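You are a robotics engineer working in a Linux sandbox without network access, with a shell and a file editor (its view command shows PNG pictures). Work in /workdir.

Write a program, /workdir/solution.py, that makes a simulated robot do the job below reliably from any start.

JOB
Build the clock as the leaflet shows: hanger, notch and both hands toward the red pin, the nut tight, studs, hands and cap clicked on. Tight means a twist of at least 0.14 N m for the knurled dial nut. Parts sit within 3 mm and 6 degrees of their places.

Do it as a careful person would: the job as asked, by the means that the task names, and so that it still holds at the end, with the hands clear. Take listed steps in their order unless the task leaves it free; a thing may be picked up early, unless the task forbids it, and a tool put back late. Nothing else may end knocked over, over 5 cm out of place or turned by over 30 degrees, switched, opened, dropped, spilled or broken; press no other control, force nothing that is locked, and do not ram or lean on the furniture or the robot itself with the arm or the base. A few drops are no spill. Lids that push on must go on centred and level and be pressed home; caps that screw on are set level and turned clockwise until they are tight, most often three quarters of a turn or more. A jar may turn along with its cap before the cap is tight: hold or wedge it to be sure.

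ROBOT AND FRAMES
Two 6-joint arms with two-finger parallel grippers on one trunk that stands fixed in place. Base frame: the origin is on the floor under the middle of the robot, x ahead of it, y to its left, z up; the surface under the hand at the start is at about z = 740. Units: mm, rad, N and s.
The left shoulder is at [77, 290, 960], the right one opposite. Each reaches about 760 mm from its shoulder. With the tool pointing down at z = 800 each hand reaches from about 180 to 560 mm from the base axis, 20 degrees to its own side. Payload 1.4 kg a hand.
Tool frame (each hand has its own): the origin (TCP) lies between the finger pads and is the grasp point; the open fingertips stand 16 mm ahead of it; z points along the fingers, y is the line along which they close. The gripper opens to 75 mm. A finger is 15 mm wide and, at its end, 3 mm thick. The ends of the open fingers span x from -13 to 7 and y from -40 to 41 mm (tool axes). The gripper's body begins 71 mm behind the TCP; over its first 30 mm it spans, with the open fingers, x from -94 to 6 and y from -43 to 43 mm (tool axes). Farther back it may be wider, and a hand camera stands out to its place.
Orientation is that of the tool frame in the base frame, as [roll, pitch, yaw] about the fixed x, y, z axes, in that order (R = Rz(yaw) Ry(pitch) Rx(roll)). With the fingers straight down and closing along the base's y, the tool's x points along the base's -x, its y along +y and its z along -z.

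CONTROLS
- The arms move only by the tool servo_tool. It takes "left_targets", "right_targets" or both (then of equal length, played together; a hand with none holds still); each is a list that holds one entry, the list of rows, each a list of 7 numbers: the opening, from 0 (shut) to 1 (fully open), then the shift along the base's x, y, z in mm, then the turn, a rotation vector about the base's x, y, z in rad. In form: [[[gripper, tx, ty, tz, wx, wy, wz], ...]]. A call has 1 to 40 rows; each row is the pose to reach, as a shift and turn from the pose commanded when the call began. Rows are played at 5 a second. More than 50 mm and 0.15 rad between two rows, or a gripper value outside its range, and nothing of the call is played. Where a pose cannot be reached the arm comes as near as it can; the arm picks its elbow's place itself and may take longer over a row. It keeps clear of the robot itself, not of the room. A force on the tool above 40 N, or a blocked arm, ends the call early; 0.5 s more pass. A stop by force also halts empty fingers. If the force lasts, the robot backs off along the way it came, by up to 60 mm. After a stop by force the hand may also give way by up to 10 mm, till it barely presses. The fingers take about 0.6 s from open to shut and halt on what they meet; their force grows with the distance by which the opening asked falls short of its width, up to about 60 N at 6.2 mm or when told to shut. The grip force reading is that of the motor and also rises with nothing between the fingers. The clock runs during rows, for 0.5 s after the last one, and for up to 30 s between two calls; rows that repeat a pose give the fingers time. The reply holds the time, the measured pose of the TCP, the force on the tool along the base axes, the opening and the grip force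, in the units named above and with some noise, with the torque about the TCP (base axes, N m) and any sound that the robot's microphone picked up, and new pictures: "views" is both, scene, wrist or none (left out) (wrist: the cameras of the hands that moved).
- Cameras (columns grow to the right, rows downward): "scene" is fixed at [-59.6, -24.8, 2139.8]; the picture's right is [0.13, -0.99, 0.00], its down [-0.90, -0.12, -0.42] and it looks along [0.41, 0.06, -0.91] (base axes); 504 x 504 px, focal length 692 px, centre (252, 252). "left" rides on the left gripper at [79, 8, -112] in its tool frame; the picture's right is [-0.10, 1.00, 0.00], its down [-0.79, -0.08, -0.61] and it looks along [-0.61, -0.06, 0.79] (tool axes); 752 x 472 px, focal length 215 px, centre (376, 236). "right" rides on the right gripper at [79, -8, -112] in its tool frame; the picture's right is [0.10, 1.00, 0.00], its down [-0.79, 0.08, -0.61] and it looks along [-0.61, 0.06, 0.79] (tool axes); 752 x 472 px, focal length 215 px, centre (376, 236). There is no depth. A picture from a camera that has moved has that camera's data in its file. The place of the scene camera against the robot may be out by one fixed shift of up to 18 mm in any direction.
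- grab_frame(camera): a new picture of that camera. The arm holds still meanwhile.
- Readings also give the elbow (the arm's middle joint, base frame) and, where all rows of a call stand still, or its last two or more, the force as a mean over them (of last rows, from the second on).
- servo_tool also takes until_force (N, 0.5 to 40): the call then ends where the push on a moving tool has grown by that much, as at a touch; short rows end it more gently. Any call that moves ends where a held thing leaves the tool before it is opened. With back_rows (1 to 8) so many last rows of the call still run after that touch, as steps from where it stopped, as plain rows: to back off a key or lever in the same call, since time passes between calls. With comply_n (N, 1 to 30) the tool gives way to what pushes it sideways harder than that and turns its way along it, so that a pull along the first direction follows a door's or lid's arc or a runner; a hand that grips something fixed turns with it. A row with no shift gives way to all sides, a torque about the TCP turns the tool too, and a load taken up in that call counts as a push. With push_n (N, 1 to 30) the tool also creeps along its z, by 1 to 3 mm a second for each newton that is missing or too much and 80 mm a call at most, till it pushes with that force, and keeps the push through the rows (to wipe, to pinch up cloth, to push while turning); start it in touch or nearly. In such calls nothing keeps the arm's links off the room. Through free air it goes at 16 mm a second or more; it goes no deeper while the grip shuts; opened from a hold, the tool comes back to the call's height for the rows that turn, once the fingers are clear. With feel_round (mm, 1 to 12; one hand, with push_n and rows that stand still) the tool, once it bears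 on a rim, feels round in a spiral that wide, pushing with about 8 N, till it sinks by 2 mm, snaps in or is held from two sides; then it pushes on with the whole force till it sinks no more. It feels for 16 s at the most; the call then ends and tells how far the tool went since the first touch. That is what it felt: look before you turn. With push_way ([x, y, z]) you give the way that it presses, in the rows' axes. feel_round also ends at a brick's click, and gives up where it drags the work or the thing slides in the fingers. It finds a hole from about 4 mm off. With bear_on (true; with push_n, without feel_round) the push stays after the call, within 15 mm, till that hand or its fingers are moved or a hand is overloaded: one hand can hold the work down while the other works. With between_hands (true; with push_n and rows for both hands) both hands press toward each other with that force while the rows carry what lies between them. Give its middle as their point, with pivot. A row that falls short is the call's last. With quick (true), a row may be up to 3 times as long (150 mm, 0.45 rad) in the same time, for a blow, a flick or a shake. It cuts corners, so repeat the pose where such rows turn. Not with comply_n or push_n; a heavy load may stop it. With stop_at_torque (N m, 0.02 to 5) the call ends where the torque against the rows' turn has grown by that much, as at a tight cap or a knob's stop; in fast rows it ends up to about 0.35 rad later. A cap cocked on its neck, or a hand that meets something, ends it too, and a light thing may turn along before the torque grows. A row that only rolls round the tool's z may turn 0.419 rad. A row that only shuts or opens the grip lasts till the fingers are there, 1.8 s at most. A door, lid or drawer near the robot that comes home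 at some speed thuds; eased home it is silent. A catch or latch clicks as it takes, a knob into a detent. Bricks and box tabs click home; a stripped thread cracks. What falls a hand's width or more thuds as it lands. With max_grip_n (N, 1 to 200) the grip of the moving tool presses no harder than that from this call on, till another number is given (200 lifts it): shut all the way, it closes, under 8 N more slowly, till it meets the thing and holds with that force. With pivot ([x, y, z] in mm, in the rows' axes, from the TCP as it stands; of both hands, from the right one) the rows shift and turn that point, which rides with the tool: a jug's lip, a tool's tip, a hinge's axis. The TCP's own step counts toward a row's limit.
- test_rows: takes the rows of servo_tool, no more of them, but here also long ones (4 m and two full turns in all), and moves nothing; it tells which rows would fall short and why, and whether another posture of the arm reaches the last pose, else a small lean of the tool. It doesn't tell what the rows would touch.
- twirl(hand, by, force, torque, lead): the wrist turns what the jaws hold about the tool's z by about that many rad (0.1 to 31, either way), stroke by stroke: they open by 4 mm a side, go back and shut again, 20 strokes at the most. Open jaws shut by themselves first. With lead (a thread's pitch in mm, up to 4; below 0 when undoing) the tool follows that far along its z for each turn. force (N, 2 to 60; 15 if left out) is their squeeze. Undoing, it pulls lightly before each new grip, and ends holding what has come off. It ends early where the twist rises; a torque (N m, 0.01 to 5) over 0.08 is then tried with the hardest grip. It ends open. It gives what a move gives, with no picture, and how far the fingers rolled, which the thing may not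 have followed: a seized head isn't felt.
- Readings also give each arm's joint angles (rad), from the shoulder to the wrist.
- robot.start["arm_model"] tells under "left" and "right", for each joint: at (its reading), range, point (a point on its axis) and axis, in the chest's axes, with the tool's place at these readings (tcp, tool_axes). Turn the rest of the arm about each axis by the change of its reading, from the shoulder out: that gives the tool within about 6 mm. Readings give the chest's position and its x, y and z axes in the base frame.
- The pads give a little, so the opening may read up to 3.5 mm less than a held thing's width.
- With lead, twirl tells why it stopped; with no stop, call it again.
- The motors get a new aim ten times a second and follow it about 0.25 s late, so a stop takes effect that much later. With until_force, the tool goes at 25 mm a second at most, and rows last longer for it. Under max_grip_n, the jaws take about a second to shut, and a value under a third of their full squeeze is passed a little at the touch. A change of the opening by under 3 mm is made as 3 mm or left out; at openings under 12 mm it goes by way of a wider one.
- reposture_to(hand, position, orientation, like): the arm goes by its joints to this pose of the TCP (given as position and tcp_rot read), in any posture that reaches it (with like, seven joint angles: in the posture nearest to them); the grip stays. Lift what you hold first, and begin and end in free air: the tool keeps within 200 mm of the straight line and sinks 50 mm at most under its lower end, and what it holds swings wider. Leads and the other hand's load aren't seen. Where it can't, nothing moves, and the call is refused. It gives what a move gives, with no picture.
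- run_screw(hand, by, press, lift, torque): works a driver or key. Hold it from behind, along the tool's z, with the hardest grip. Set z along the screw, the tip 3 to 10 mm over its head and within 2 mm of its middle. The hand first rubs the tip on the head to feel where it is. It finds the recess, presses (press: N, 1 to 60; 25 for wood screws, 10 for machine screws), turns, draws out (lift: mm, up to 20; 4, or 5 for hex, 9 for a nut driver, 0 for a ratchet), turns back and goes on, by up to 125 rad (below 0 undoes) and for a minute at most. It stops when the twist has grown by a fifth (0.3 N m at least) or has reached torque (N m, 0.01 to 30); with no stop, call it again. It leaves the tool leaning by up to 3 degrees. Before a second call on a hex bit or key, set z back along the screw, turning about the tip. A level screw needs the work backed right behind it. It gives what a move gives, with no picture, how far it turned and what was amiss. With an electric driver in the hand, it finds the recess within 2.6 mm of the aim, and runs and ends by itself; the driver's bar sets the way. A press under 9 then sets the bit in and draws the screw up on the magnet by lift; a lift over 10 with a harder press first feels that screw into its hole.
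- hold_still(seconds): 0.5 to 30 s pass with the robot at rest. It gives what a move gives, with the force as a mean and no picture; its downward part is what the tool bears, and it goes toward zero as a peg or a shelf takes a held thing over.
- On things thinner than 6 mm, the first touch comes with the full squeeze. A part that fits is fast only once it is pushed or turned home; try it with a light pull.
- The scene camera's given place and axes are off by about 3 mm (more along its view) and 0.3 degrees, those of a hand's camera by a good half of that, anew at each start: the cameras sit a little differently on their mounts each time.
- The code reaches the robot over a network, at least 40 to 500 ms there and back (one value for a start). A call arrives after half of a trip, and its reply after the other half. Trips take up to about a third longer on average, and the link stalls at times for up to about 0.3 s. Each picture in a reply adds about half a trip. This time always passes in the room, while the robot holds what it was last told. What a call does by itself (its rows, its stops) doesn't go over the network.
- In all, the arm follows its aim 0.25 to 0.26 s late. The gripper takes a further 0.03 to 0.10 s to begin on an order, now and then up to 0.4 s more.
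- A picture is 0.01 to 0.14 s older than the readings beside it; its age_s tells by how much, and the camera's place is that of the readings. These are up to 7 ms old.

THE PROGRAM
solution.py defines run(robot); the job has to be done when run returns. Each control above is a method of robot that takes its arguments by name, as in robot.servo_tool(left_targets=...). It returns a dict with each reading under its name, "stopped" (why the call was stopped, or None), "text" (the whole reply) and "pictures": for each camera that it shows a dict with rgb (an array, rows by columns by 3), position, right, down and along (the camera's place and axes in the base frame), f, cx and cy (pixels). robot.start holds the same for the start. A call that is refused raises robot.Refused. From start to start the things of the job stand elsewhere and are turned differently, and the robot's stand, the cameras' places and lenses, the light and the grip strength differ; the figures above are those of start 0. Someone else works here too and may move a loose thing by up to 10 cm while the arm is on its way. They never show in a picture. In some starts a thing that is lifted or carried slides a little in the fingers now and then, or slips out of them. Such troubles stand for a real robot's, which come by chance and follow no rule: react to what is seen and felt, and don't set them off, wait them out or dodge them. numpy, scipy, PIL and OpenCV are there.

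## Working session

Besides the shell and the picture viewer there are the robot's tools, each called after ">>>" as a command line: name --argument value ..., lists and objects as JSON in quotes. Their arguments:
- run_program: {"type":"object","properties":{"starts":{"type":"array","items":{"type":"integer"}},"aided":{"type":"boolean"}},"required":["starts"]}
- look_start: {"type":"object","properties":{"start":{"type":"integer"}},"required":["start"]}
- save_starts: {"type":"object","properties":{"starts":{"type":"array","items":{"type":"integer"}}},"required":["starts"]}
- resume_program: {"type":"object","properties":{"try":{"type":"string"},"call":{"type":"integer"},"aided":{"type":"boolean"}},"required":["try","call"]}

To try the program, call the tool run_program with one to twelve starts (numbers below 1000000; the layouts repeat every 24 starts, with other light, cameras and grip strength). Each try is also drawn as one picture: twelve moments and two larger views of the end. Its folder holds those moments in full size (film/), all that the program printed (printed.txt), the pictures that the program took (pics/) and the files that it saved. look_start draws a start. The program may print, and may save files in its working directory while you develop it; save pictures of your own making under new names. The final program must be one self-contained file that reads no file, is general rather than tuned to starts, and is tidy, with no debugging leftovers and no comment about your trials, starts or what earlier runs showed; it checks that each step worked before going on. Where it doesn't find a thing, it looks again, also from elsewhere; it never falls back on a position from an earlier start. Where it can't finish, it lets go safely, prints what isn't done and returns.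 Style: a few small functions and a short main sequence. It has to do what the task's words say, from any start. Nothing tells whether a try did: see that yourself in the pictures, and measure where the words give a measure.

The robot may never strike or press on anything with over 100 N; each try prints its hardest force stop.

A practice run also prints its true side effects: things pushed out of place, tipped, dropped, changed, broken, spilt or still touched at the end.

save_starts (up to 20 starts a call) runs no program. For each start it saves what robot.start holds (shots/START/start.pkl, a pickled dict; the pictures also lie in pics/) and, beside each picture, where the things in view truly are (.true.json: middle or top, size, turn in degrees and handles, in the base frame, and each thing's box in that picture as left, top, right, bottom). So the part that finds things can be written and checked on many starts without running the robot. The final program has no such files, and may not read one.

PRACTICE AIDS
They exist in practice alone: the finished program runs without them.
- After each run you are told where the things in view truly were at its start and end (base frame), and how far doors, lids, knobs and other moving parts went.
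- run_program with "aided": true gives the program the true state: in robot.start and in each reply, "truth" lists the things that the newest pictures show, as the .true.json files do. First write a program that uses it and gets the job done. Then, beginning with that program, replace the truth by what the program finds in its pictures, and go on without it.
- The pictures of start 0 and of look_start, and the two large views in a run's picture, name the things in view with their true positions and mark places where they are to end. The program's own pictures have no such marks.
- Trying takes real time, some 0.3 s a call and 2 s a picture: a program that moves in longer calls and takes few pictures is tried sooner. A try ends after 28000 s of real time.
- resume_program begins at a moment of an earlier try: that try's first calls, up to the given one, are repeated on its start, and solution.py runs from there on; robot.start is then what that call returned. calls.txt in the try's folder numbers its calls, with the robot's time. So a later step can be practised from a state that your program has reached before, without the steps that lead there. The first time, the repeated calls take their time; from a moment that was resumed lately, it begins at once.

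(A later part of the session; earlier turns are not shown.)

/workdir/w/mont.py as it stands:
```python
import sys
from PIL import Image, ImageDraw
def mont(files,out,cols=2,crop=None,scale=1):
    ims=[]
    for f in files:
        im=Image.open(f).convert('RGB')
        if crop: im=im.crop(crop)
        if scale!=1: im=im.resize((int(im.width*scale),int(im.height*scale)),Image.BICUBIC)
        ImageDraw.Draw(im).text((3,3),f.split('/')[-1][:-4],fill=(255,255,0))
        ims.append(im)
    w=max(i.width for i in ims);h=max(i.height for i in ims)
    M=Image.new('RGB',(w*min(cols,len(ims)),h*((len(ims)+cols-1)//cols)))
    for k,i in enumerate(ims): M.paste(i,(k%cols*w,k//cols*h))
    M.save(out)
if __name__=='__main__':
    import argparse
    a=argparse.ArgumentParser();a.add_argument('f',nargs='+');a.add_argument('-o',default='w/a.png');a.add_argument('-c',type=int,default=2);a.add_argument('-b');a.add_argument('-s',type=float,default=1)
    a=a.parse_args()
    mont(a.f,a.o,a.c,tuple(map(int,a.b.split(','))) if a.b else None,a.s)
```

View /workdir/w/a.png

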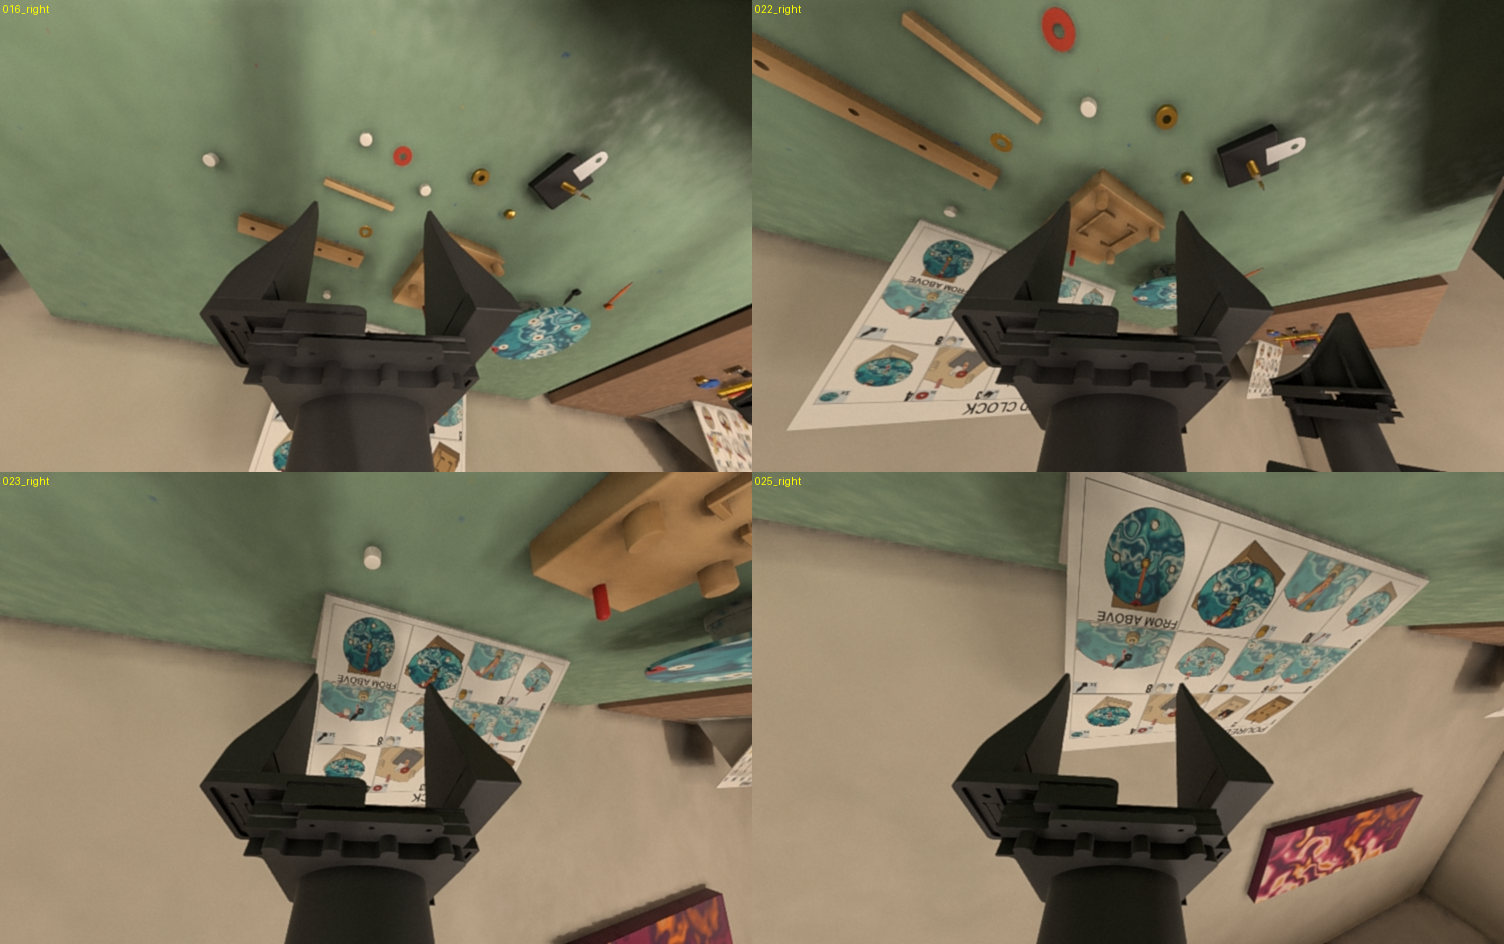

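```bash
cd /workdir
cat > w/kin.py <<'E'
import numpy as np
from scipy.spatial.transform import Rotation as Rot
def rx(a): c,s=np.cos(a),np.sin(a); return np.array([[1,0,0],[0,c,-s],[0,s,c]])
def ry(a): c,s=np.cos(a),np.sin(a); return np.array([[c,0,s],[0,1,0],[-s,0,c]])
def rz(a): c,s=np.cos(a),np.sin(a); return np.array([[c,-s,0],[s,c,0],[0,0,1]])
FL=np.array([[0,0,1],[0,1,0],[-1,0,0.]])
def toq(h,j):
    s=1 if h=='right' else -1
    return np.array([s*j[0],j[1],j[3]-np.pi/2,j[4],-s*(j[5]-np.pi/2),s*j[6]])
def chain(h,q):
    p=np.array([60,300. if h=='left' else -300.,960]);R=np.eye(3);out=[]
    for rot,ax,a,l in zip((rz,ry,ry,ry,rz,rx),(2,1,1,1,2,0),q,((20,0,0),(0,0,264),(245,0,60),(74,0,0),(0,0,0),(166.3,0,-44))):
        R=R@rot(a);out.append((p,R[:,ax],R));p=p+R@l
    return p,R@FL,out
def fk(h,q): return chain(h,q)[:2]
def ik(h,p,R):
    R6=R@FL.T;w=p-R6@[166.3,0,-44]-[60,300. if h=='left' else -300.,960]
    az=np.arctan2(w[1],w[0]);M=rz(-az)@R6
    b=np.arcsin(np.clip(M[1,0],-1,1));pit=np.arctan2(-M[2,0],M[0,0]);c=np.arctan2(-M[1,2],M[1,1])
    x=np.hypot(w[0],w[1])-20-74*np.cos(pit);z=w[2]+74*np.sin(pit)
    l2=np.hypot(245,60);d=np.hypot(x,z)
    e=np.arccos(np.clip((d*d-264**2-l2**2)/(2*264*l2),-1,1))
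    sh=np.arctan2(x,z)-np.arctan2(l2*np.sin(e),264+l2*np.cos(e))
    el=e-np.arctan2(245,60)
    return np.array([az,sh,el,pit-sh-el,b,c]),264+l2-d
def orient(yaw,tilt,roll=0):
    return rz(np.radians(yaw))@ry(np.pi-np.radians(tilt))@rz(np.radians(roll))
def rpy(v): return Rot.from_euler('xyz',v).as_matrix()
E
cat > w/t1.py <<'E'
import pickle,sys
sys.path.insert(0,'w')
from kin import *
np.set_printoptions(precision=2,suppress=True,linewidth=200)
st,L=pickle.load(open('runs/004_start0/log.pkl','rb'))
for h,p,R,o in L:
    q=toq(h,o[h+'_joint angles']);P,T=fk(h,q)
    q2,_=ik(h,np.array(o[h+'_position']),rpy(o[h+'_tcp_rot']));qc,m=ik(h,p,R)
    print(h[0],P-o[h+'_position'],(q2-q)*1000,'q',qc,'read-cmd mrad',(q-qc)*1000,round(m,1))
E
python3 w/t1.py
```

```text
l [0.43 0.08 0.32] [-0.58 -0.47  2.19 -1.53 -0.38 -1.17] q [-0.57  0.48  0.18  0.91  0.   -0.57] read-cmd mrad [ -3.86 -15.77  17.34  -3.16  -1.8   -4.86] 140.6
l [-0.34  0.04  0.04] [ 1.21 -0.17  0.26 -1.51 -2.04 -0.19] q [-0.58  0.79 -0.32  1.11  0.   -0.06] read-cmd mrad [  1.36 -13.25  15.52 -12.86   2.2   -4.24] 64.3
l [-0.07  0.79 -0.23] [-1.5  -0.78  0.06 -1.56 -0.02  0.09] q [-0.58  0.89 -0.2   0.88  0.   -0.06] read-cmd mrad [-3.64 -6.81 -5.77  5.99  2.2  -7.24] 80.0
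l [-0.1  -0.06 -0.35] [-0.28 -0.49 -0.65  0.82  0.94  1.32] q [-0.58  0.79 -0.32  1.11  0.   -0.06] read-cmd mrad [-2.64  7.75  0.52 -0.86  0.2  -6.24] 64.3
l [ 0.26  0.54 -0.19] [-1.31  0.81 -2.33  2.18  0.27  0.8 ] q [-0.48  0.91 -0.54  0.85 -0.02  0.04] read-cmd mrad [-3.43 -5.31 -0.59  5.06  6.26 -3.38] 39.9
l [-0.22 -0.3  -0.23] [ 1.07 -1.19  1.54 -1.58 -1.15  0.14] q [-0.48  0.86 -0.27  0.55 -0.02  0.04] read-cmd mrad [-3.77 14.11 -1.47  5.7   7.37 -4.12] 70.6
l [-0.23 -0.07 -0.26] [ 0.1  -0.72  0.24 -0.91  0.5  -0.08] q [-0.24  0.51  0.01  0.71  0.08 -0.23] read-cmd mrad [ -5.62  -6.19  21.02 -15.79  -1.98   1.28] 110.9
l [-0.31 -0.23 -0.08] [ 0.68  0.88 -1.83  0.73 -0.77  0.72] q [-0.02  0.76 -0.17  0.55  0.01 -0.02] read-cmd mrad [ -1.71 -12.35  14.    -3.     5.21  -6.7 ] 84.5
l [ 0.05 -0.31  0.11] [ 0.4  -0.15  0.68 -0.87  0.77  0.8 ] q [ 0.21  0.73 -0.14  0.98 -0.    0.21] read-cmd mrad [-3.16 -5.62  5.13 -6.11 -1.8  -5.16] 88.3
l [ 0.31 -0.13  0.04] [ 0.08 -0.1   0.58  0.37  0.84  0.49] q [ 0.2   0.86 -0.14  0.85 -0.    0.2 ] read-cmd mrad [-0.48 -5.81  2.7   5.52 -1.8  -2.48] 89.4
l [-0.21  0.23  0.47] [-0.39  1.88 -0.23 -1.04 -0.8   0.2 ] q [ 0.    0.21  0.35  1.02  0.   -0.  ] read-cmd mrad [ 2.   -4.58  0.87  2.12 -4.8   2.  ] 171.4
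r [-0.03 -0.34  0.09] [-0.09 -1.72  2.72 -3.41  1.91  0.31] q [ 0.43  0.6  -0.22  1.18 -0.    0.08] read-cmd mrad [-2.34 -5.65 -2.11  1.17 -2.2  -4.27] 77.8
r [0.47 0.11 0.4 ] [0.   0.76 0.83 0.15 0.45 0.41] q [ 0.43  0.78  0.02  0.78 -0.    0.08] read-cmd mrad [  2.66 -13.45  -3.23  13.09  -2.2    0.73] 112.8
r [ 0.3  -0.54 -0.12] [ 1.98 -0.15 -0.9   1.98 -1.06  1.16] q [ 0.45  0.42  0.67 -0.05 -0.05  0.09] read-cmd mrad [-0.18  6.84 -3.31  6.17  1.29 -0.38] 237.6
r [-0.03  0.18  0.16] [-0.15  0.42 -0.15  0.33 -0.8   0.91] q [ 0.69  0.6   0.36  0.08  0.01 -0.01] read-cmd mrad [  0.12  -5.86   9.44 -11.59  -1.33   3.88] 174.1
r [0.05 0.19 0.26] [ 0.31  0.22  0.63 -0.22 -1.34 -0.61] q [ 0.69  0.54 -0.04  0.72  0.   -0.01] read-cmd mrad [-0.59  1.79 -0.09 -2.24  3.53 -1.03] 104.0
r [0.23 0.51 0.25] [-0.49  0.02 -0.08  1.92 -0.75  0.2 ] q [ 0.3   0.91 -0.51  0.39 -0.03  0.03] read-cmd mrad [  0.29   0.89 -11.59   5.11   6.01  -5.23] 42.4
r [-0.23  0.14 -0.62] [ 0.28 -0.47 -1.5   1.63 -2.56  1.  ] q [ 0.28  0.92 -0.2  -0.37 -0.01  0.01] read-cmd mrad [  1.5  -13.01  -7.66   1.77  -2.45   1.63] 80.0
```

>>> save_starts --starts '[24,44,45,1012,1019]'

```text
shots/24: start.pkl, pics/000_scene.true.json, pics/000_right.true.json, pics/000_left.true.json
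shots/44: start.pkl, pics/000_scene.true.json, pics/000_right.true.json, pics/000_left.true.json
shots/45: start.pkl, pics/000_scene.true.json, pics/000_right.true.json, pics/000_left.true.json
shots/1012: start.pkl, pics/000_scene.true.json, pics/000_right.true.json, pics/000_left.true.json
shots/1019: start.pkl, pics/000_scene.true.json, pics/000_right.true.json, pics/000_left.true.json
```

```bash
cd /workdir && cat > w/lay.py <<'E'
import pickle, numpy as np, json,sys
np.set_printoptions(precision=1,suppress=True,linewidth=200)
for i in map(int,sys.argv[1:]):
    s=pickle.load(open(f'shots/{i}/start.pkl','rb'))
    T={}
    for c in ['scene','left','right']:
        for t in json.load(open(f'shots/{i}/pics/000_{c}.true.json'))['things']:
            T[(t['name'],tuple(t['centre']))]=t
    print(i,i%24,'L',s['left_position'],'R',s['right_position'],'cam',s['pictures']['scene']['position'],s['pictures']['scene']['f'])
    print('    ', ' '.join('%s(%d,%d,%d|%d%s)'%(''.join(w[:3] for w in k[0].split()[-2:]),*k[1],t['yaw'],'' if not t['tilt'] else ' TILT%d'%t['tilt']) for k,t in sorted(T.items())))
E
python3 w/lay.py 24 44 45 1012 1019 12; python3 w/lay.py $(seq 0 23) | grep -o "[a-z]*([^)]*TILT[0-9]*)"
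cat > solution.py <<'E'
import os, pickle, time, sys
sys.path.insert(0,'/workdir/w')
from kin import *
LOG=[]
class Arm:
    def __init__(s,robot,h):
        s.r=robot;s.h=h;s.p=np.array(robot.start[h+'_position']);s.R=rpy(robot.start[h+'_tcp_rot']);s.g=1
    def go(s,p,R,g=None,step=30,views=None,hold=2,**k):
        if g is not None:s.g=g
        d=np.array(p)-s.p;w=Rot.from_matrix(R@s.R.T).as_rotvec()
        n=int(max(1,np.ceil(np.linalg.norm(d)/step),np.ceil(np.linalg.norm(w)/.12)))
        rows=[[s.g,*(d*(i/n)),*(w*(i/n))] for i in list(range(1,n+1))+[n]*hold]
        if views:k['views']=views
        o=s.r.servo_tool(**{s.h+'_targets':[rows]},**k)
        s.p=np.array(p,float);s.R=R
        LOG.append((s.h,s.p,R,o))
        e=np.round(o[s.h+'_position']-s.p,1)
        if o['stopped'] or np.abs(e).max()>12: print(s.h,s.p,e,o['stopped'])
        return o
def run(robot):
    rng=np.random.default_rng(1)
    A={h:Arm(robot,h) for h in('left','right')}
    A['right'].go([280,-420,980],orient(0,0))
    for h in A:
        s=1 if h=='left' else -1
        P=[]
        while len(P)<26:
            p=np.array([rng.uniform(300,660),s*rng.uniform(-100,400),rng.uniform(880,940)])
            az=np.degrees(np.arctan2(p[1]-300*s,p[0]-60))
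            R=orient(az+rng.uniform(-1,1)*rng.choice([25,100]),rng.uniform(0,35))
            q,m=ik(h,p,R)
            if m>15 and abs(q[3])<1.45 and abs(q[5])<1.9 and abs(q[4])<1: P.append((q[5],p,R))
        P.sort(key=lambda a:a[0])
        for i,(_,p,R) in enumerate(P): A[h].go(p,R,views='wrist',g=[1,0,.5,.2][i%4],hold=4)
        A[h].go([300,400*s,970],orient(0,0),g=1)
    pickle.dump((robot.start,LOG),open('log.pkl','wb'))
E
```

```text
24 0 L [286.8, 171.1, 1030.4] R [259.9, -82.5, 1024.8] cam [ 130.1 -786.3 1117.6] 642.1
     brawas(513,-109,741|163) cencap(397,73,745|-75) clomov(321,99,769|75) houstu(386,-160,747|162) houstu(412,-64,747|130) houstu(484,-323,747|104) houstu(671,-122,747|149) dianut(369,-5,744|168) minhan(454,424,744|110) poudia(575,285,795|-125) rubwas(388,-110,741|148) houhan(497,338,744|-66)
44 20 L [277.3, 184.5, 1017.6] R [260.0, -81.3, 1026.4] cam [ 321.5  -45.  1772.8] 573.8
     brawas(563,-4,741|150) cencap(732,56,745|145) clomov(396,105,769|92) houstu(426,-118,756|154) houstu(456,-35,747|-61) houstu(540,-174,747|26) houstu(636,242,747|109) dianut(419,-113,744|-165) minhan(388,196,744|-106) poudia(625,335,795|-125) rubwas(493,16,741|169) houhan(509,242,744|-84)
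45 21 L [249.7, 113.2, 1030.5] R [257.2, -464.2, 1025.6] cam [ 291.2 -179.7 1820.3] 511.2
     brawas(398,-190,741|-176) cencap(659,-31,745|54) clomov(379,105,769|4) houstu(339,-247,747|-154) houstu(520,-163,747|4) houstu(558,-183,747|2 TILT92) houstu(682,-386,747|121) dianut(456,-379,744|86) minhan(481,100,744|-103) poudia(575,185,795|-125) rubwas(513,-240,741|175) houhan(539,305,744|-97)
1012 4 L [275.5, 284.5, 979.0] R [303.0, -386.1, 976.0] cam [  60.5  -44.4 2178.7] 614.4
     brawas(322,-77,741|-164) clomov(382,310,769|104) houstu(372,174,747|173) houstu(403,59,747|-85) houstu(595,-126,747|37) houstu(656,144,747|-102) dianut(272,-45,744|158) minhan(382,562,744|-18) poudia(575,335,795|-125) rubwas(502,-37,741|-145) houhan(395,209,744|81)
1019 11 L [293.6, 159.5, 979.4] R [273.2, -447.9, 978.4] cam [ 298.3 -267.  1827.9] 515.2
     brawas(410,-115,741|-169) cencap(444,-218,745|-72) clomov(409,219,769|177) houstu(402,-60,747|4) houstu(450,-113,747|-137) houstu(679,-231,747|175) houstu(767,-245,747|56) dianut(392,-218,744|98) minhan(350,29,744|147) poudia(625,235,795|-125) rubwas(522,-140,741|-173) houhan(445,122,744|94)
12 12 L [316.5, 112.9, 979.2] R [293.7, -161.1, 979.2] cam [  33.4   94.9 1783.2] 579.2
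     brawas(450,-209,741|163) cencap(551,-51,745|175) clomov(249,102,769|-137) houstu(362,-230,747|136) houstu(431,-38,747|44) houstu(535,-59,746|58 TILT48) houstu(611,-173,747|-159) dianut(521,-116,744|-163) minhan(492,181,744|-61) poudia(575,285,795|-125) rubwas(484,-56,741|170) houhan(364,-35,744|-52)
houstu(631,-250,747|27 TILT92)
houstu(581,-10,747|-54 TILT180)
houstu(535,-59,746|58 TILT48)
houstu(558,-183,747|2 TILT92)
```

>>> run_program --starts '[0,7,16]' --aided true

```text
start 0: the program ran to its end; ended at 178 s after 55 calls; force stops 0; side effects: none; picture: runs/006_start0/film.png
truly, at the start (base frame, mm): clock movement middle [321.0, 99.0, 769.0], turned 75.0 degrees; poured dial middle [575.0, 285.0, 795.0], turned -125.0 degrees; rubber washer middle [388.0, -110.0, 741.0], turned 148.0 degrees; brass washer middle [513.0, -109.0, 741.0], turned 163.0 degrees; knurled dial nut middle [369.0, -5.0, 744.0], turned 168.0 degrees; hour stud middle [484.0, -323.0, 747.0], turned 104.0 degrees; hour stud middle [671.0, -122.0, 747.0], turned 149.0 degrees; hour stud middle [386.0, -160.0, 747.0], turned 162.0 degrees; hour stud middle [412.0, -64.0, 747.0], turned 130.0 degrees; short hour hand middle [497.0, 338.0, 744.0], turned -66.0 degrees; long minute hand middle [454.0, 424.0, 744.0], turned 110.0 degrees; centre cap middle [397.0, 73.0, 745.0], turned -75.0 degrees
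truly, at the end (base frame, mm): clock movement middle [321.0, 99.0, 769.0], turned 75.0 degrees; poured dial middle [575.0, 285.0, 795.0], turned -125.0 degrees; rubber washer middle [388.0, -110.0, 741.0], turned 148.0 degrees; brass washer middle [513.0, -109.0, 741.0], turned 163.0 degrees; knurled dial nut middle [369.0, -5.0, 744.0], turned 168.0 degrees; hour stud middle [484.0, -323.0, 747.0], turned 104.0 degrees; hour stud middle [671.0, -122.0, 747.0], turned 149.0 degrees; hour stud middle [386.0, -160.0, 747.0], turned 162.0 degrees; hour stud middle [412.0, -64.0, 747.0], turned 130.0 degrees; short hour hand middle [497.0, 338.0, 744.0], turned -66.0 degrees; long minute hand middle [454.0, 424.0, 744.0], turned 110.0 degrees; centre cap middle [397.0, 73.0, 745.0], turned -75.0 degrees

start 7: the program ran to its end; ended at 156 s after 55 calls; force stops 0; side effects: none; picture: runs/006_start7/film.png
truly, at the start (base frame, mm): clock movement middle [406.0, 136.0, 769.0], turned -59.0 degrees; poured dial middle [625.0, 385.0, 795.0], turned -125.0 degrees; rubber washer middle [485.0, 44.0, 741.0], turned 152.0 degrees; brass washer middle [435.0, 33.0, 741.0], turned -174.0 degrees; knurled dial nut middle [457.0, -185.0, 744.0], turned 122.0 degrees; hour stud middle [535.0, 329.0, 747.0], turned 70.0 degrees; hour stud middle [531.0, 54.0, 747.0], turned 118.0 degrees; hour stud middle [599.0, -244.0, 747.0], turned 29.0 degrees; hour stud middle [638.0, -205.0, 747.0], turned 172.0 degrees; short hour hand middle [444.0, 472.0, 744.0], turned 148.0 degrees; long minute hand middle [385.0, 319.0, 744.0], turned -170.0 degrees; centre cap middle [720.0, 158.0, 745.0], turned -119.0 degrees
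truly, at the end (base frame, mm): clock movement middle [406.0, 136.0, 769.0], turned -59.0 degrees; poured dial middle [625.0, 385.0, 795.0], turned -125.0 degrees; rubber washer middle [485.0, 44.0, 741.0], turned 152.0 degrees; brass washer middle [435.0, 33.0, 741.0], turned -174.0 degrees; knurled dial nut middle [457.0, -185.0, 744.0], turned 122.0 degrees; hour stud middle [535.0, 329.0, 747.0], turned 70.0 degrees; hour stud middle [531.0, 54.0, 747.0], turned 118.0 degrees; hour stud middle [599.0, -244.0, 747.0], turned 29.0 degrees; hour stud middle [638.0, -205.0, 747.0], turned 172.0 degrees; short hour hand middle [444.0, 472.0, 744.0], turned 148.0 degrees; long minute hand middle [385.0, 319.0, 744.0], turned -170.0 degrees; centre cap middle [720.0, 158.0, 745.0], turned -119.0 degrees

start 16: the program ran to its end; ended at 183 s after 55 calls; force stops 0; side effects: none; picture: runs/006_start16/film.png
truly, at the start (base frame, mm): clock movement middle [369.0, 248.0, 769.0], turned 149.0 degrees; poured dial middle [575.0, 285.0, 795.0], turned -125.0 degrees; rubber washer middle [422.0, -108.0, 741.0], turned -177.0 degrees; brass washer middle [424.0, -52.0, 741.0], turned -160.0 degrees; knurled dial nut middle [355.0, -86.0, 744.0], turned 39.0 degrees; hour stud middle [400.0, -168.0, 747.0], turned 168.0 degrees; hour stud middle [482.0, -345.0, 747.0], turned 82.0 degrees; hour stud middle [604.0, -321.0, 747.0], turned -158.0 degrees; hour stud middle [667.0, -101.0, 747.0], turned 132.0 degrees; short hour hand middle [438.0, 170.0, 744.0], turned -6.0 degrees; long minute hand middle [466.0, 465.0, 744.0], turned -6.0 degrees; centre cap middle [351.0, -191.0, 745.0], turned -110.0 degrees
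truly, at the end (base frame, mm): clock movement middle [369.0, 248.0, 769.0], turned 149.0 degrees; poured dial middle [575.0, 285.0, 795.0], turned -125.0 degrees; rubber washer middle [422.0, -108.0, 741.0], turned -177.0 degrees; brass washer middle [424.0, -52.0, 741.0], turned -160.0 degrees; knurled dial nut middle [355.0, -86.0, 744.0], turned 39.0 degrees; hour stud middle [400.0, -168.0, 747.0], turned 168.0 degrees; hour stud middle [482.0, -345.0, 747.0], turned 82.0 degrees; hour stud middle [604.0, -321.0, 747.0], turned -158.0 degrees; hour stud middle [667.0, -101.0, 747.0], turned 132.0 degrees; short hour hand middle [438.0, 170.0, 744.0], turned -6.0 degrees; long minute hand middle [466.0, 465.0, 744.0], turned -6.0 degrees; centre cap middle [351.0, -191.0, 745.0], turned -110.0 degrees
```

```bash
cd /workdir
cat > w/t2.py <<'E'
import pickle,sys
import numpy as np
from PIL import Image
ims=[]
for s in (0,7,16):
    st,L=pickle.load(open(f'runs/006_start{s}/log.pkl','rb'))
    P=[o['pictures'][h]['rgb'] for h,p,R,o in L if o.get('pictures')]
    print(len(P))
    ims.append(np.hstack([P[k][:400] for k in (10,38)]))
Image.fromarray(np.vstack(ims)).save('w/a.png')
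E
python3 w/t2.py
```

```text
52
52
52
```

View /workdir/w/a.png

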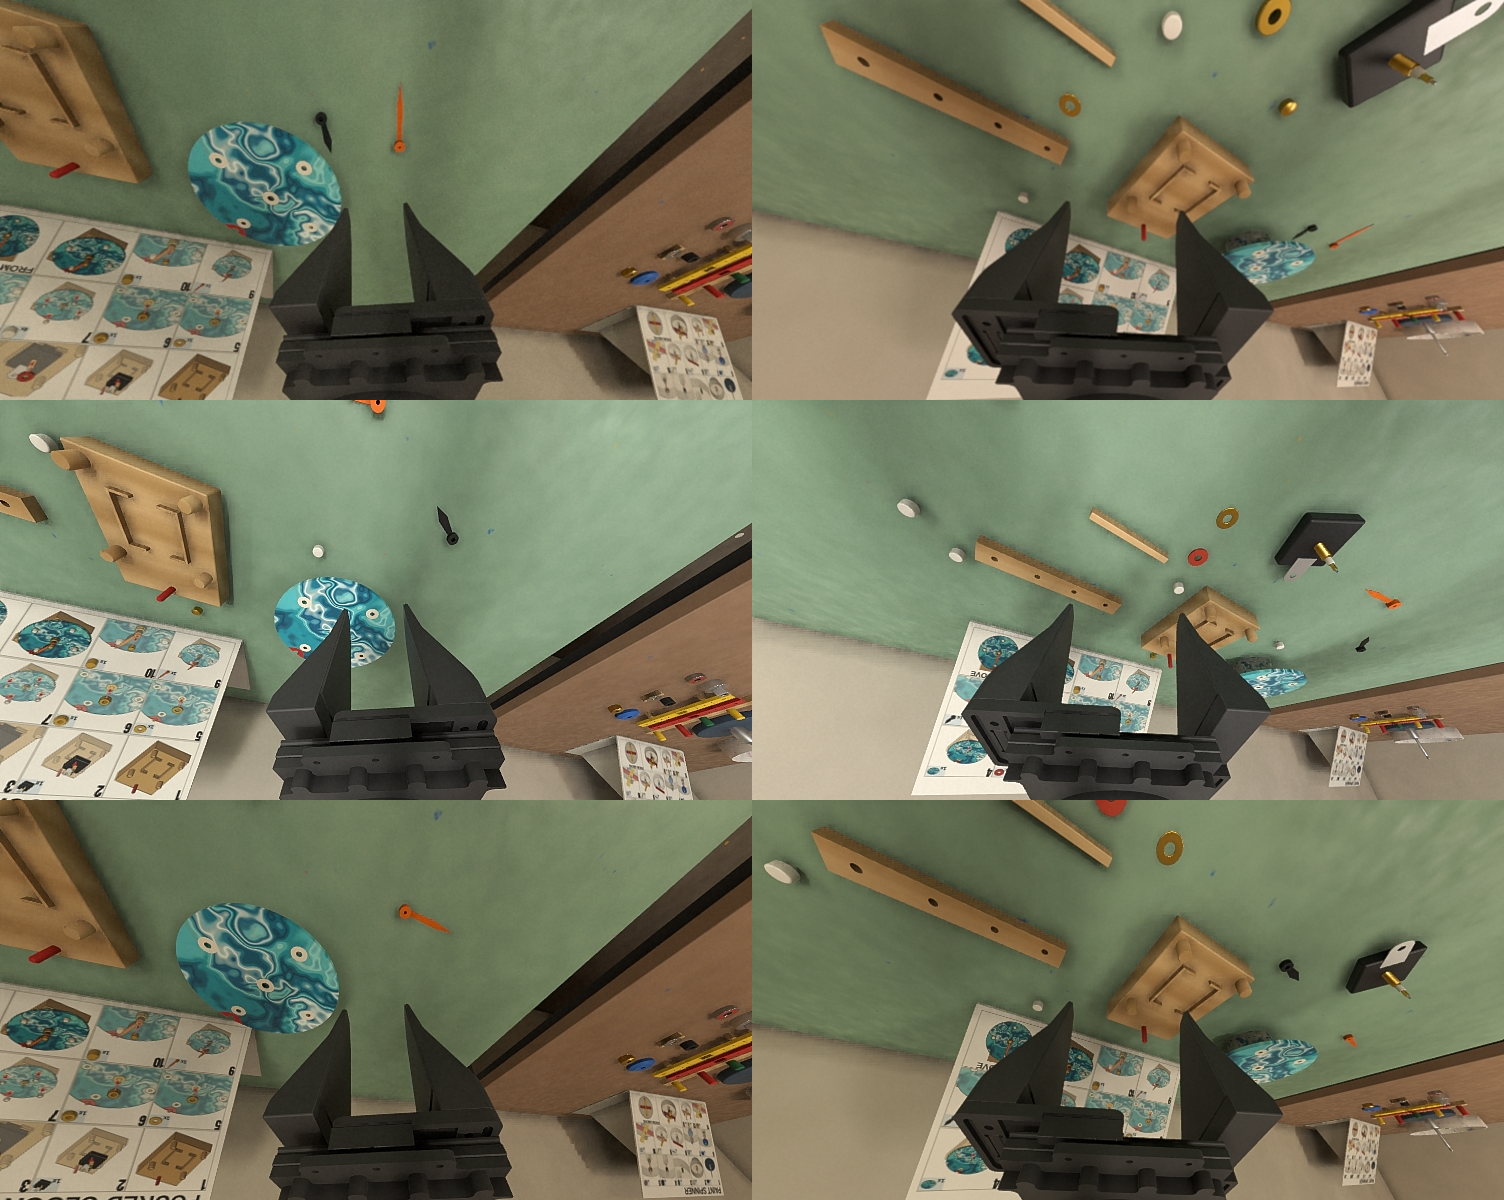

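```bash
cd /workdir && cat > w/t3.py <<'E'
import pickle,sys,json
import numpy as np,cv2
from PIL import Image
np.set_printoptions(precision=2,suppress=True,linewidth=200)
def chroma(rgb):
    l=np.log(rgb.astype('f4')+4)
    return np.dstack([l[...,0]-l[...,1],l[...,2]-l[...,1],l.mean(2)])
def tablecol(c):
    v=c[::4,::4].reshape(-1,3);v=v[(v[:,0]<-.05)&(v[:,1]<-.05)&(v[:,0]>-.6)&(v[:,2]>3.7)]
    return np.median(v,0),v.std(0),len(v)
out=[]
for i in range(24):
    s=pickle.load(open(f'shots/{i}/start.pkl','rb'))
    print(i,*[np.r_[tablecol(chroma(s['pictures'][k]['rgb']))[:2]] for k in('left','right','scene')])
ims=[]
for s in (0,7,16):
    st,L=pickle.load(open(f'runs/006_start{s}/log.pkl','rb'))
    P=[o['pictures'][h]['rgb'] for h,p,R,o in L if o.get('pictures')]
    c=chroma(cv2.GaussianBlur(P[38],(0,0),.8));d=c-tablecol(c)[0]
    ims.append(np.hstack([np.clip(128+d[:400,:,k]*250,0,255).astype('u1') for k in (0,1)]))
Image.fromarray(np.vstack(ims)).save('w/a.png')
E
python3 w/t3.py
```

```text
0 [-0.12 -0.28  4.72  0.03  0.03  0.23] [-0.1  -0.26  4.67  0.03  0.04  0.19] [-0.06 -0.31  4.71  0.04  0.04  0.12]
1 [-0.16 -0.18  4.72  0.02  0.02  0.22] [-0.17 -0.17  4.73  0.03  0.03  0.27] [-0.15 -0.16  4.84  0.02  0.02  0.23]
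2 [-0.17 -0.2   4.86  0.03  0.04  0.4 ] [-0.1  -0.24  4.91  0.03  0.04  0.28] [-0.15 -0.22  4.81  0.03  0.04  0.3 ]
3 [-0.15 -0.21  4.76  0.03  0.03  0.29] [-0.08 -0.25  4.8   0.03  0.03  0.19] [-0.14 -0.23  4.78  0.03  0.03  0.19]
4 [-0.12 -0.18  4.93  0.02  0.04  0.34] [-0.15 -0.18  4.96  0.03  0.04  0.43] [-0.12 -0.18  5.02  0.02  0.03  0.23]
5 [-0.11 -0.25  4.93  0.02  0.04  0.34] [-0.13 -0.27  4.84  0.03  0.05  0.37] [-0.13 -0.28  4.74  0.04  0.05  0.22]
6 [-0.12 -0.25  4.89  0.03  0.04  0.36] [-0.08 -0.26  4.94  0.03  0.03  0.19] [-0.1  -0.27  4.93  0.04  0.04  0.2 ]
7 [-0.15 -0.21  4.98  0.02  0.02  0.2 ] [-0.15 -0.21  4.85  0.04  0.05  0.37] [-0.19 -0.21  4.63  0.03  0.03  0.19]
8 [-0.07 -0.27  5.    0.03  0.03  0.17] [-0.11 -0.26  4.94  0.03  0.04  0.32] [-0.13 -0.23  4.79  0.03  0.04  0.3 ]
9 [-0.18 -0.17  4.89  0.02  0.02  0.24] [-0.15 -0.2   4.9   0.03  0.04  0.34] [-0.15 -0.2   4.9   0.03  0.03  0.2 ]
10 [-0.18 -0.2   4.77  0.03  0.03  0.31] [-0.18 -0.21  4.77  0.04  0.04  0.37] [-0.2  -0.19  4.82  0.03  0.03  0.26]
11 [-0.19 -0.18  4.87  0.03  0.03  0.36] [-0.25 -0.17  4.83  0.03  0.03  0.34] [-0.22 -0.17  4.79  0.03  0.02  0.23]
12 [-0.12 -0.25  4.74  0.03  0.03  0.27] [-0.12 -0.24  4.77  0.03  0.04  0.32] [-0.13 -0.25  4.71  0.04  0.05  0.21]
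13 [-0.12 -0.2   4.89  0.02  0.04  0.31] [-0.14 -0.2   4.9   0.03  0.05  0.35] [-0.15 -0.21  4.69  0.02  0.03  0.22]
14 [-0.09 -0.29  4.87  0.03  0.03  0.21] [-0.12 -0.27  4.75  0.04  0.05  0.27] [-0.14 -0.26  4.69  0.04  0.04  0.22]
15 [-0.14 -0.2   4.87  0.03  0.04  0.35] [-0.14 -0.2   5.02  0.03  0.04  0.33] [-0.12 -0.22  4.91  0.02  0.03  0.2 ]
16 [-0.11 -0.29  4.68  0.03  0.03  0.21] [-0.11 -0.29  4.7   0.04  0.03  0.23] [-0.15 -0.27  4.56  0.04  0.04  0.2 ]
17 [-0.09 -0.25  4.9   0.02  0.03  0.23] [-0.08 -0.25  4.98  0.03  0.04  0.23] [-0.18 -0.15  4.72  0.02  0.03  0.25]
18 [-0.1  -0.23  4.71  0.02  0.03  0.21] [-0.14 -0.22  4.79  0.03  0.04  0.35] [-0.13 -0.21  4.67  0.03  0.03  0.2 ]
19 [-0.12 -0.2   4.77  0.02  0.02  0.23] [-0.12 -0.2   4.73  0.03  0.04  0.25] [-0.17 -0.17  4.65  0.02  0.03  0.2 ]
20 [-0.08 -0.29  4.7   0.02  0.02  0.18] [-0.08 -0.29  4.69  0.05  0.06  0.19] [-0.09 -0.3   4.7   0.04  0.04  0.17]
21 [-0.15 -0.23  4.85  0.03  0.04  0.37] [-0.14 -0.25  4.87  0.03  0.04  0.32] [-0.2  -0.21  4.79  0.03  0.03  0.23]
22 [-0.1  -0.31  4.86  0.03  0.04  0.23] [-0.1  -0.3   4.87  0.03  0.03  0.24] [-0.13 -0.28  4.76  0.04  0.05  0.24]
23 [-0.18 -0.21  4.7   0.03  0.03  0.3 ] [-0.19 -0.2   4.62  0.02  0.02  0.27] [-0.2  -0.22  4.64  0.03  0.03  0.23]
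```

View /workdir/w/a.png

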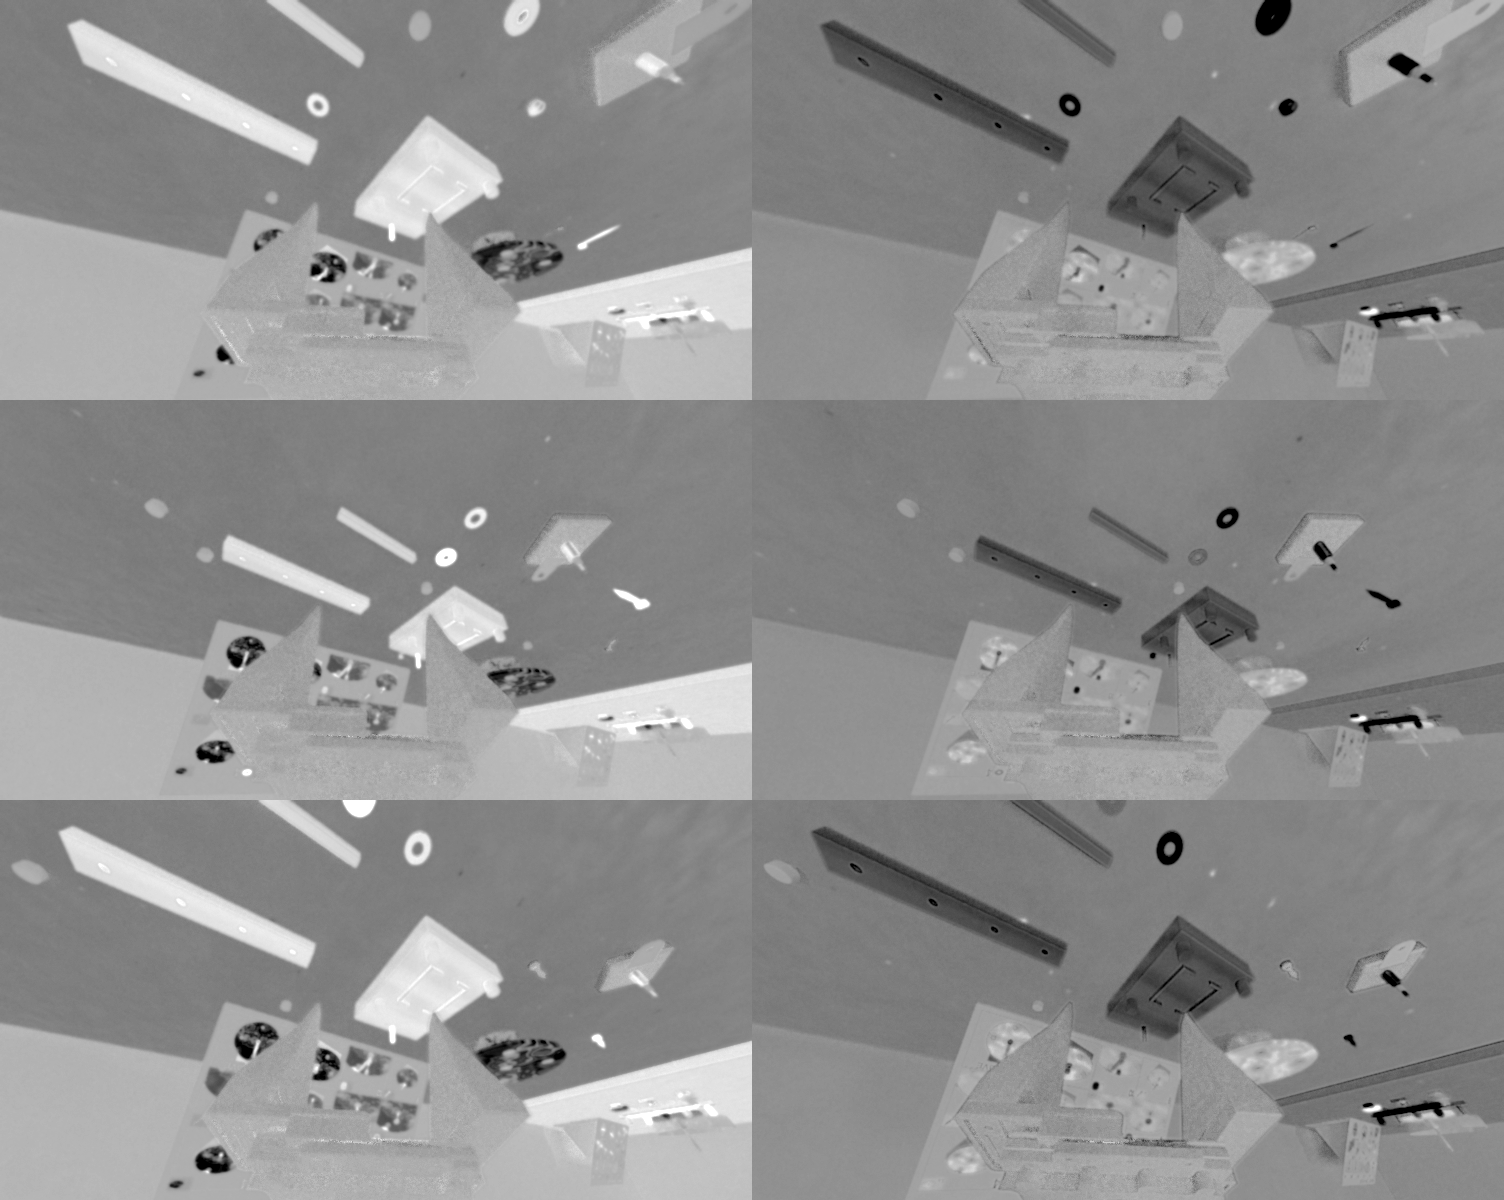

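```bash
cd /workdir && cat > w/cal0.py <<'E'
import pickle,sys,json
sys.path.insert(0,'w')
from kin import *
import cv2
from scipy.optimize import least_squares
np.set_printoptions(precision=2,suppress=True,linewidth=200)
def chroma(rgb):
    l=np.log(cv2.GaussianBlur(rgb.astype('f4'),(0,0),.6)+4)
    c=np.dstack([l[...,0]-l[...,1],l[...,2]-l[...,1],l.mean(2)])
    v=c[::4,::4].reshape(-1,3);v=v[(v[:,0]<-.04)&(v[:,1]<-.1)&(v[:,0]>-.4)&(v[:,2]>3.9)]
    return c-np.median(v,0)
def blobs(rgb):
    c=chroma(rgb);out=[]
    m=((np.hypot(np.maximum(c[...,0],0),c[...,1])>.13)|(c[...,0]<-.2)|(c[...,2]<-1.1)).astype('u1')
    n,l,st,ce=cv2.connectedComponentsWithStats(m)
    f=rgb.astype('f4')
    for k in range(1,n):
        x,y,w,h,a=st[k]
        if a<15 or a>2500 or x<3 or y<3 or x+w>748 or y+h>468: continue
        sl=np.s_[y-3:y+h+3,x-3:x+w+3];b=(l[sl]==k)
        col=np.median(c[sl][b],0)
        kind='white' if col[1]>.08 and col[2]>-.2 and col[0]>.1 else 'brass' if col[1]<-.3 and col[0]<.62 else 'red' if col[0]>.6 and col[1]>-.3 else None
        if not kind: continue
        s=c[sl][...,:2]@(col[:2]/(col[:2]@col[:2]))
        up=cv2.resize(s*cv2.dilate(b.astype('u1'),np.ones((3,3))),None,fx=4,fy=4,interpolation=cv2.INTER_CUBIC)>.45
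        pts=np.argwhere(up)[:,::-1].astype('f4');H=cv2.convexHull(pts);M=cv2.moments(H)
        if M['m00']<10: continue
        out.append((kind,np.array([M['m10'],M['m01']])/M['m00']/4-.375+[x-3,y-3]))
    # dial holes
    teal=cv2.morphologyEx((c[...,0]<-.25).astype('u1'),cv2.MORPH_CLOSE,np.ones((15,15)))
    w=((c[...,0]>.1)&(c[...,2]>.1)&(c[...,1]>.05)).astype('u1')
    w2=cv2.morphologyEx(w,cv2.MORPH_CLOSE,np.ones((3,3)))
    n,l,st,ce=cv2.connectedComponentsWithStats(w2)
    for k in range(1,n):
        x,y,ww,h,a=st[k]
        if a<20 or a>1500 or x<3 or y<3 or x+ww>748 or y+h>468: continue
        sl=np.s_[y-3:y+h+3,x-3:x+ww+3];b=(l[sl]==k).astype('u1')
        ring=(cv2.dilate(b,np.ones((7,7)))>0)&(cv2.dilate(b,np.ones((3,3)))==0)
        H=cv2.convexHull(np.argwhere(b)[:,::-1].astype('i4'));hull=cv2.fillConvexPoly(np.zeros_like(b),H,1)
        ring&=hull==0
        if ring.sum()==0 or (c[sl][...,0][ring]<-.05).mean()<.75: continue
        inner=cv2.erode(hull,np.ones((3,3)))>0
        if inner.sum()<5: continue
        g=f[sl].mean(2);top=np.percentile(g[b>0],70);d=np.clip(top*.8-g,0,None)*inner
        if d.max()<.15*top: continue
        yy,xx=np.mgrid[:d.shape[0],:d.shape[1]]
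        out.append(('hole',np.array([(xx*d).sum(),(yy*d).sum()])/d.sum()+[x-3,y-3]))
    return out
def campose(P): return np.array([P['right'],P['down'],P['along']]).T,np.array(P['position'])
def ortho(R): u,_,v=np.linalg.svd(R);return u@v
def proj(R,p,X,f=215.2):
    c=(X-p)@R;return c[...,:2]/np.maximum(c[...,2:],1e-3)*f+[375.5,235.5]
def marks(truth):
    L=[]
    for t in truth:
        n=t['name'];c=np.array(t['centre'])
        if 'stud' in n:L.append(('white',[*c[:2],749.7]))
        if 'rubber' in n:L.append(('red',[*c[:2],741.5]))
        if 'brass' in n:L.append(('brass',[*c[:2],740.8]))
        if 'nut' in n:L.append(('brass',[*c[:2],744.5]))
        if 'cap' in n:L.append(('brass',[*c[:2],745]))
        if 'poured' in n:
            L.append(('hole',[*c[:2],798]))
            for k in range(4):a=np.radians(t['yaw']+90*k);L.append(('hole',[c[0]+60*np.cos(a),c[1]+60*np.sin(a),798]))
    return [k for k,_ in L],np.array([p for _,p in L])
def load(run):
    st,L=pickle.load(open(f'runs/{run}/log.pkl','rb'))
    T={(t['name'],tuple(t['centre'])):t for o in [st]+[l[3] for l in L] for t in o['truth']}
    K,X=marks(T.values());V=[];prev={}
    for h,p,R,o in L:
        q=ik(h,np.array(o[h+'_position']),rpy(o[h+'_tcp_rot']))[0]
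        dq=q-prev.get(h,q);prev[h]=q
        if not o.get('pictures'): continue
        P=o['pictures'][h];Rc,pc=campose(P);Rc=ortho(Rc)
        B=blobs(P['rgb'])
        rays=np.array([np.r_[(b[1]-[375.5,235.5])/215.2,1] for b in B]).reshape(-1,3);rays/=np.linalg.norm(rays,axis=1)[:,None]
        D=(X-pc)@Rc;D/=np.linalg.norm(D,axis=1)[:,None]
        cand=[(i,j) for i in range(len(B)) for j in range(len(X)) if B[i][0]==K[j] and rays[i]@D[j]>np.cos(.2)]
        best=[]
        for a in cand:
            for b in cand:
                if a[0]<b[0] and a[1]!=b[1]:
                    r=Rot.align_vectors(rays[[a[0],b[0]]],D[[a[1],b[1]]])[0]
                    if r.magnitude()>.2: continue
                    E=r.apply(D);g=[(i,j) for i,j in cand if rays[i]@E[j]>np.cos(.035)]
                    if len(g)>len(best):best=g
        Rt=rpy(o[h+'_tcp_rot']);pt=np.array(o[h+'_position'])
        V.append(dict(h=h,q=q,dq=dq,qc=ik(h,p,R)[0],Rc=Rc,pc=pc,m=[(B[i][1],j) for i,j in best] if len(best)>=3 else [],rgb=P['rgb'],B=B,mount=(Rt.T@Rc,Rt.T@(pc-pt)),op=o[h+'_opening']))
    return K,X,V
if __name__=='__main__':
  for s in (0,7,16):
    K,X,V=load(f'006_start{s}')
    pickle.dump((K,X,V),open(f'w/cal{s}.pkl','wb'))
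    print(s,[len(v['m']) for v in V])
    for h in('left','right'):
        M=np.array([np.r_[v['mount'][1],np.degrees(Rot.from_matrix(v['mount'][0]).as_rotvec())] for v in V if v['h']==h]);print(h,M.mean(0),M.std(0))
E
python3 w/cal0.py
```

```text
0 [0, 3, 3, 0, 4, 5, 7, 7, 3, 3, 3, 3, 5, 9, 10, 6, 8, 6, 7, 8, 5, 7, 4, 4, 5, 5, 4, 0, 5, 5, 0, 5, 5, 5, 6, 7, 5, 7, 3, 7, 0, 6, 6, 6, 6, 6, 6, 7, 5, 4, 0, 0]
left [  79.04    7.83 -112.78  -28.47  -31.28   91.71] [0.17 0.22 0.19 0.05 0.04 0.03]
right [  79.57   -7.86 -112.24  -30.6   -27.63   81.05] [0.31 0.57 0.26 0.06 0.04 0.03]
7 [0, 4, 5, 4, 5, 4, 6, 6, 6, 3, 4, 3, 6, 8, 6, 4, 5, 5, 7, 9, 5, 5, 4, 5, 4, 4, 5, 3, 5, 4, 3, 3, 6, 7, 4, 7, 4, 6, 6, 7, 4, 5, 7, 7, 3, 3, 7, 3, 8, 4, 0, 0]
left [  78.99    7.75 -112.73  -28.42  -31.39   91.83] [0.24 0.18 0.14 0.05 0.04 0.03]
right [  79.52   -7.74 -112.31  -30.55  -27.75   81.17] [0.3  0.41 0.21 0.03 0.04 0.03]
16 [0, 3, 4, 0, 4, 4, 6, 10, 0, 0, 0, 0, 7, 9, 10, 7, 7, 7, 6, 7, 7, 5, 4, 5, 6, 6, 6, 4, 6, 6, 0, 3, 3, 3, 7, 8, 7, 5, 3, 7, 3, 7, 6, 7, 7, 7, 8, 6, 5, 6, 0, 0]
left [  78.75    7.82 -112.67  -28.42  -31.32   91.82] [0.22 0.21 0.17 0.07 0.04 0.03]
right [  79.04   -7.18 -112.14  -30.58  -27.7    81.17] [0.44 0.3  0.18 0.06 0.06 0.04]
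```

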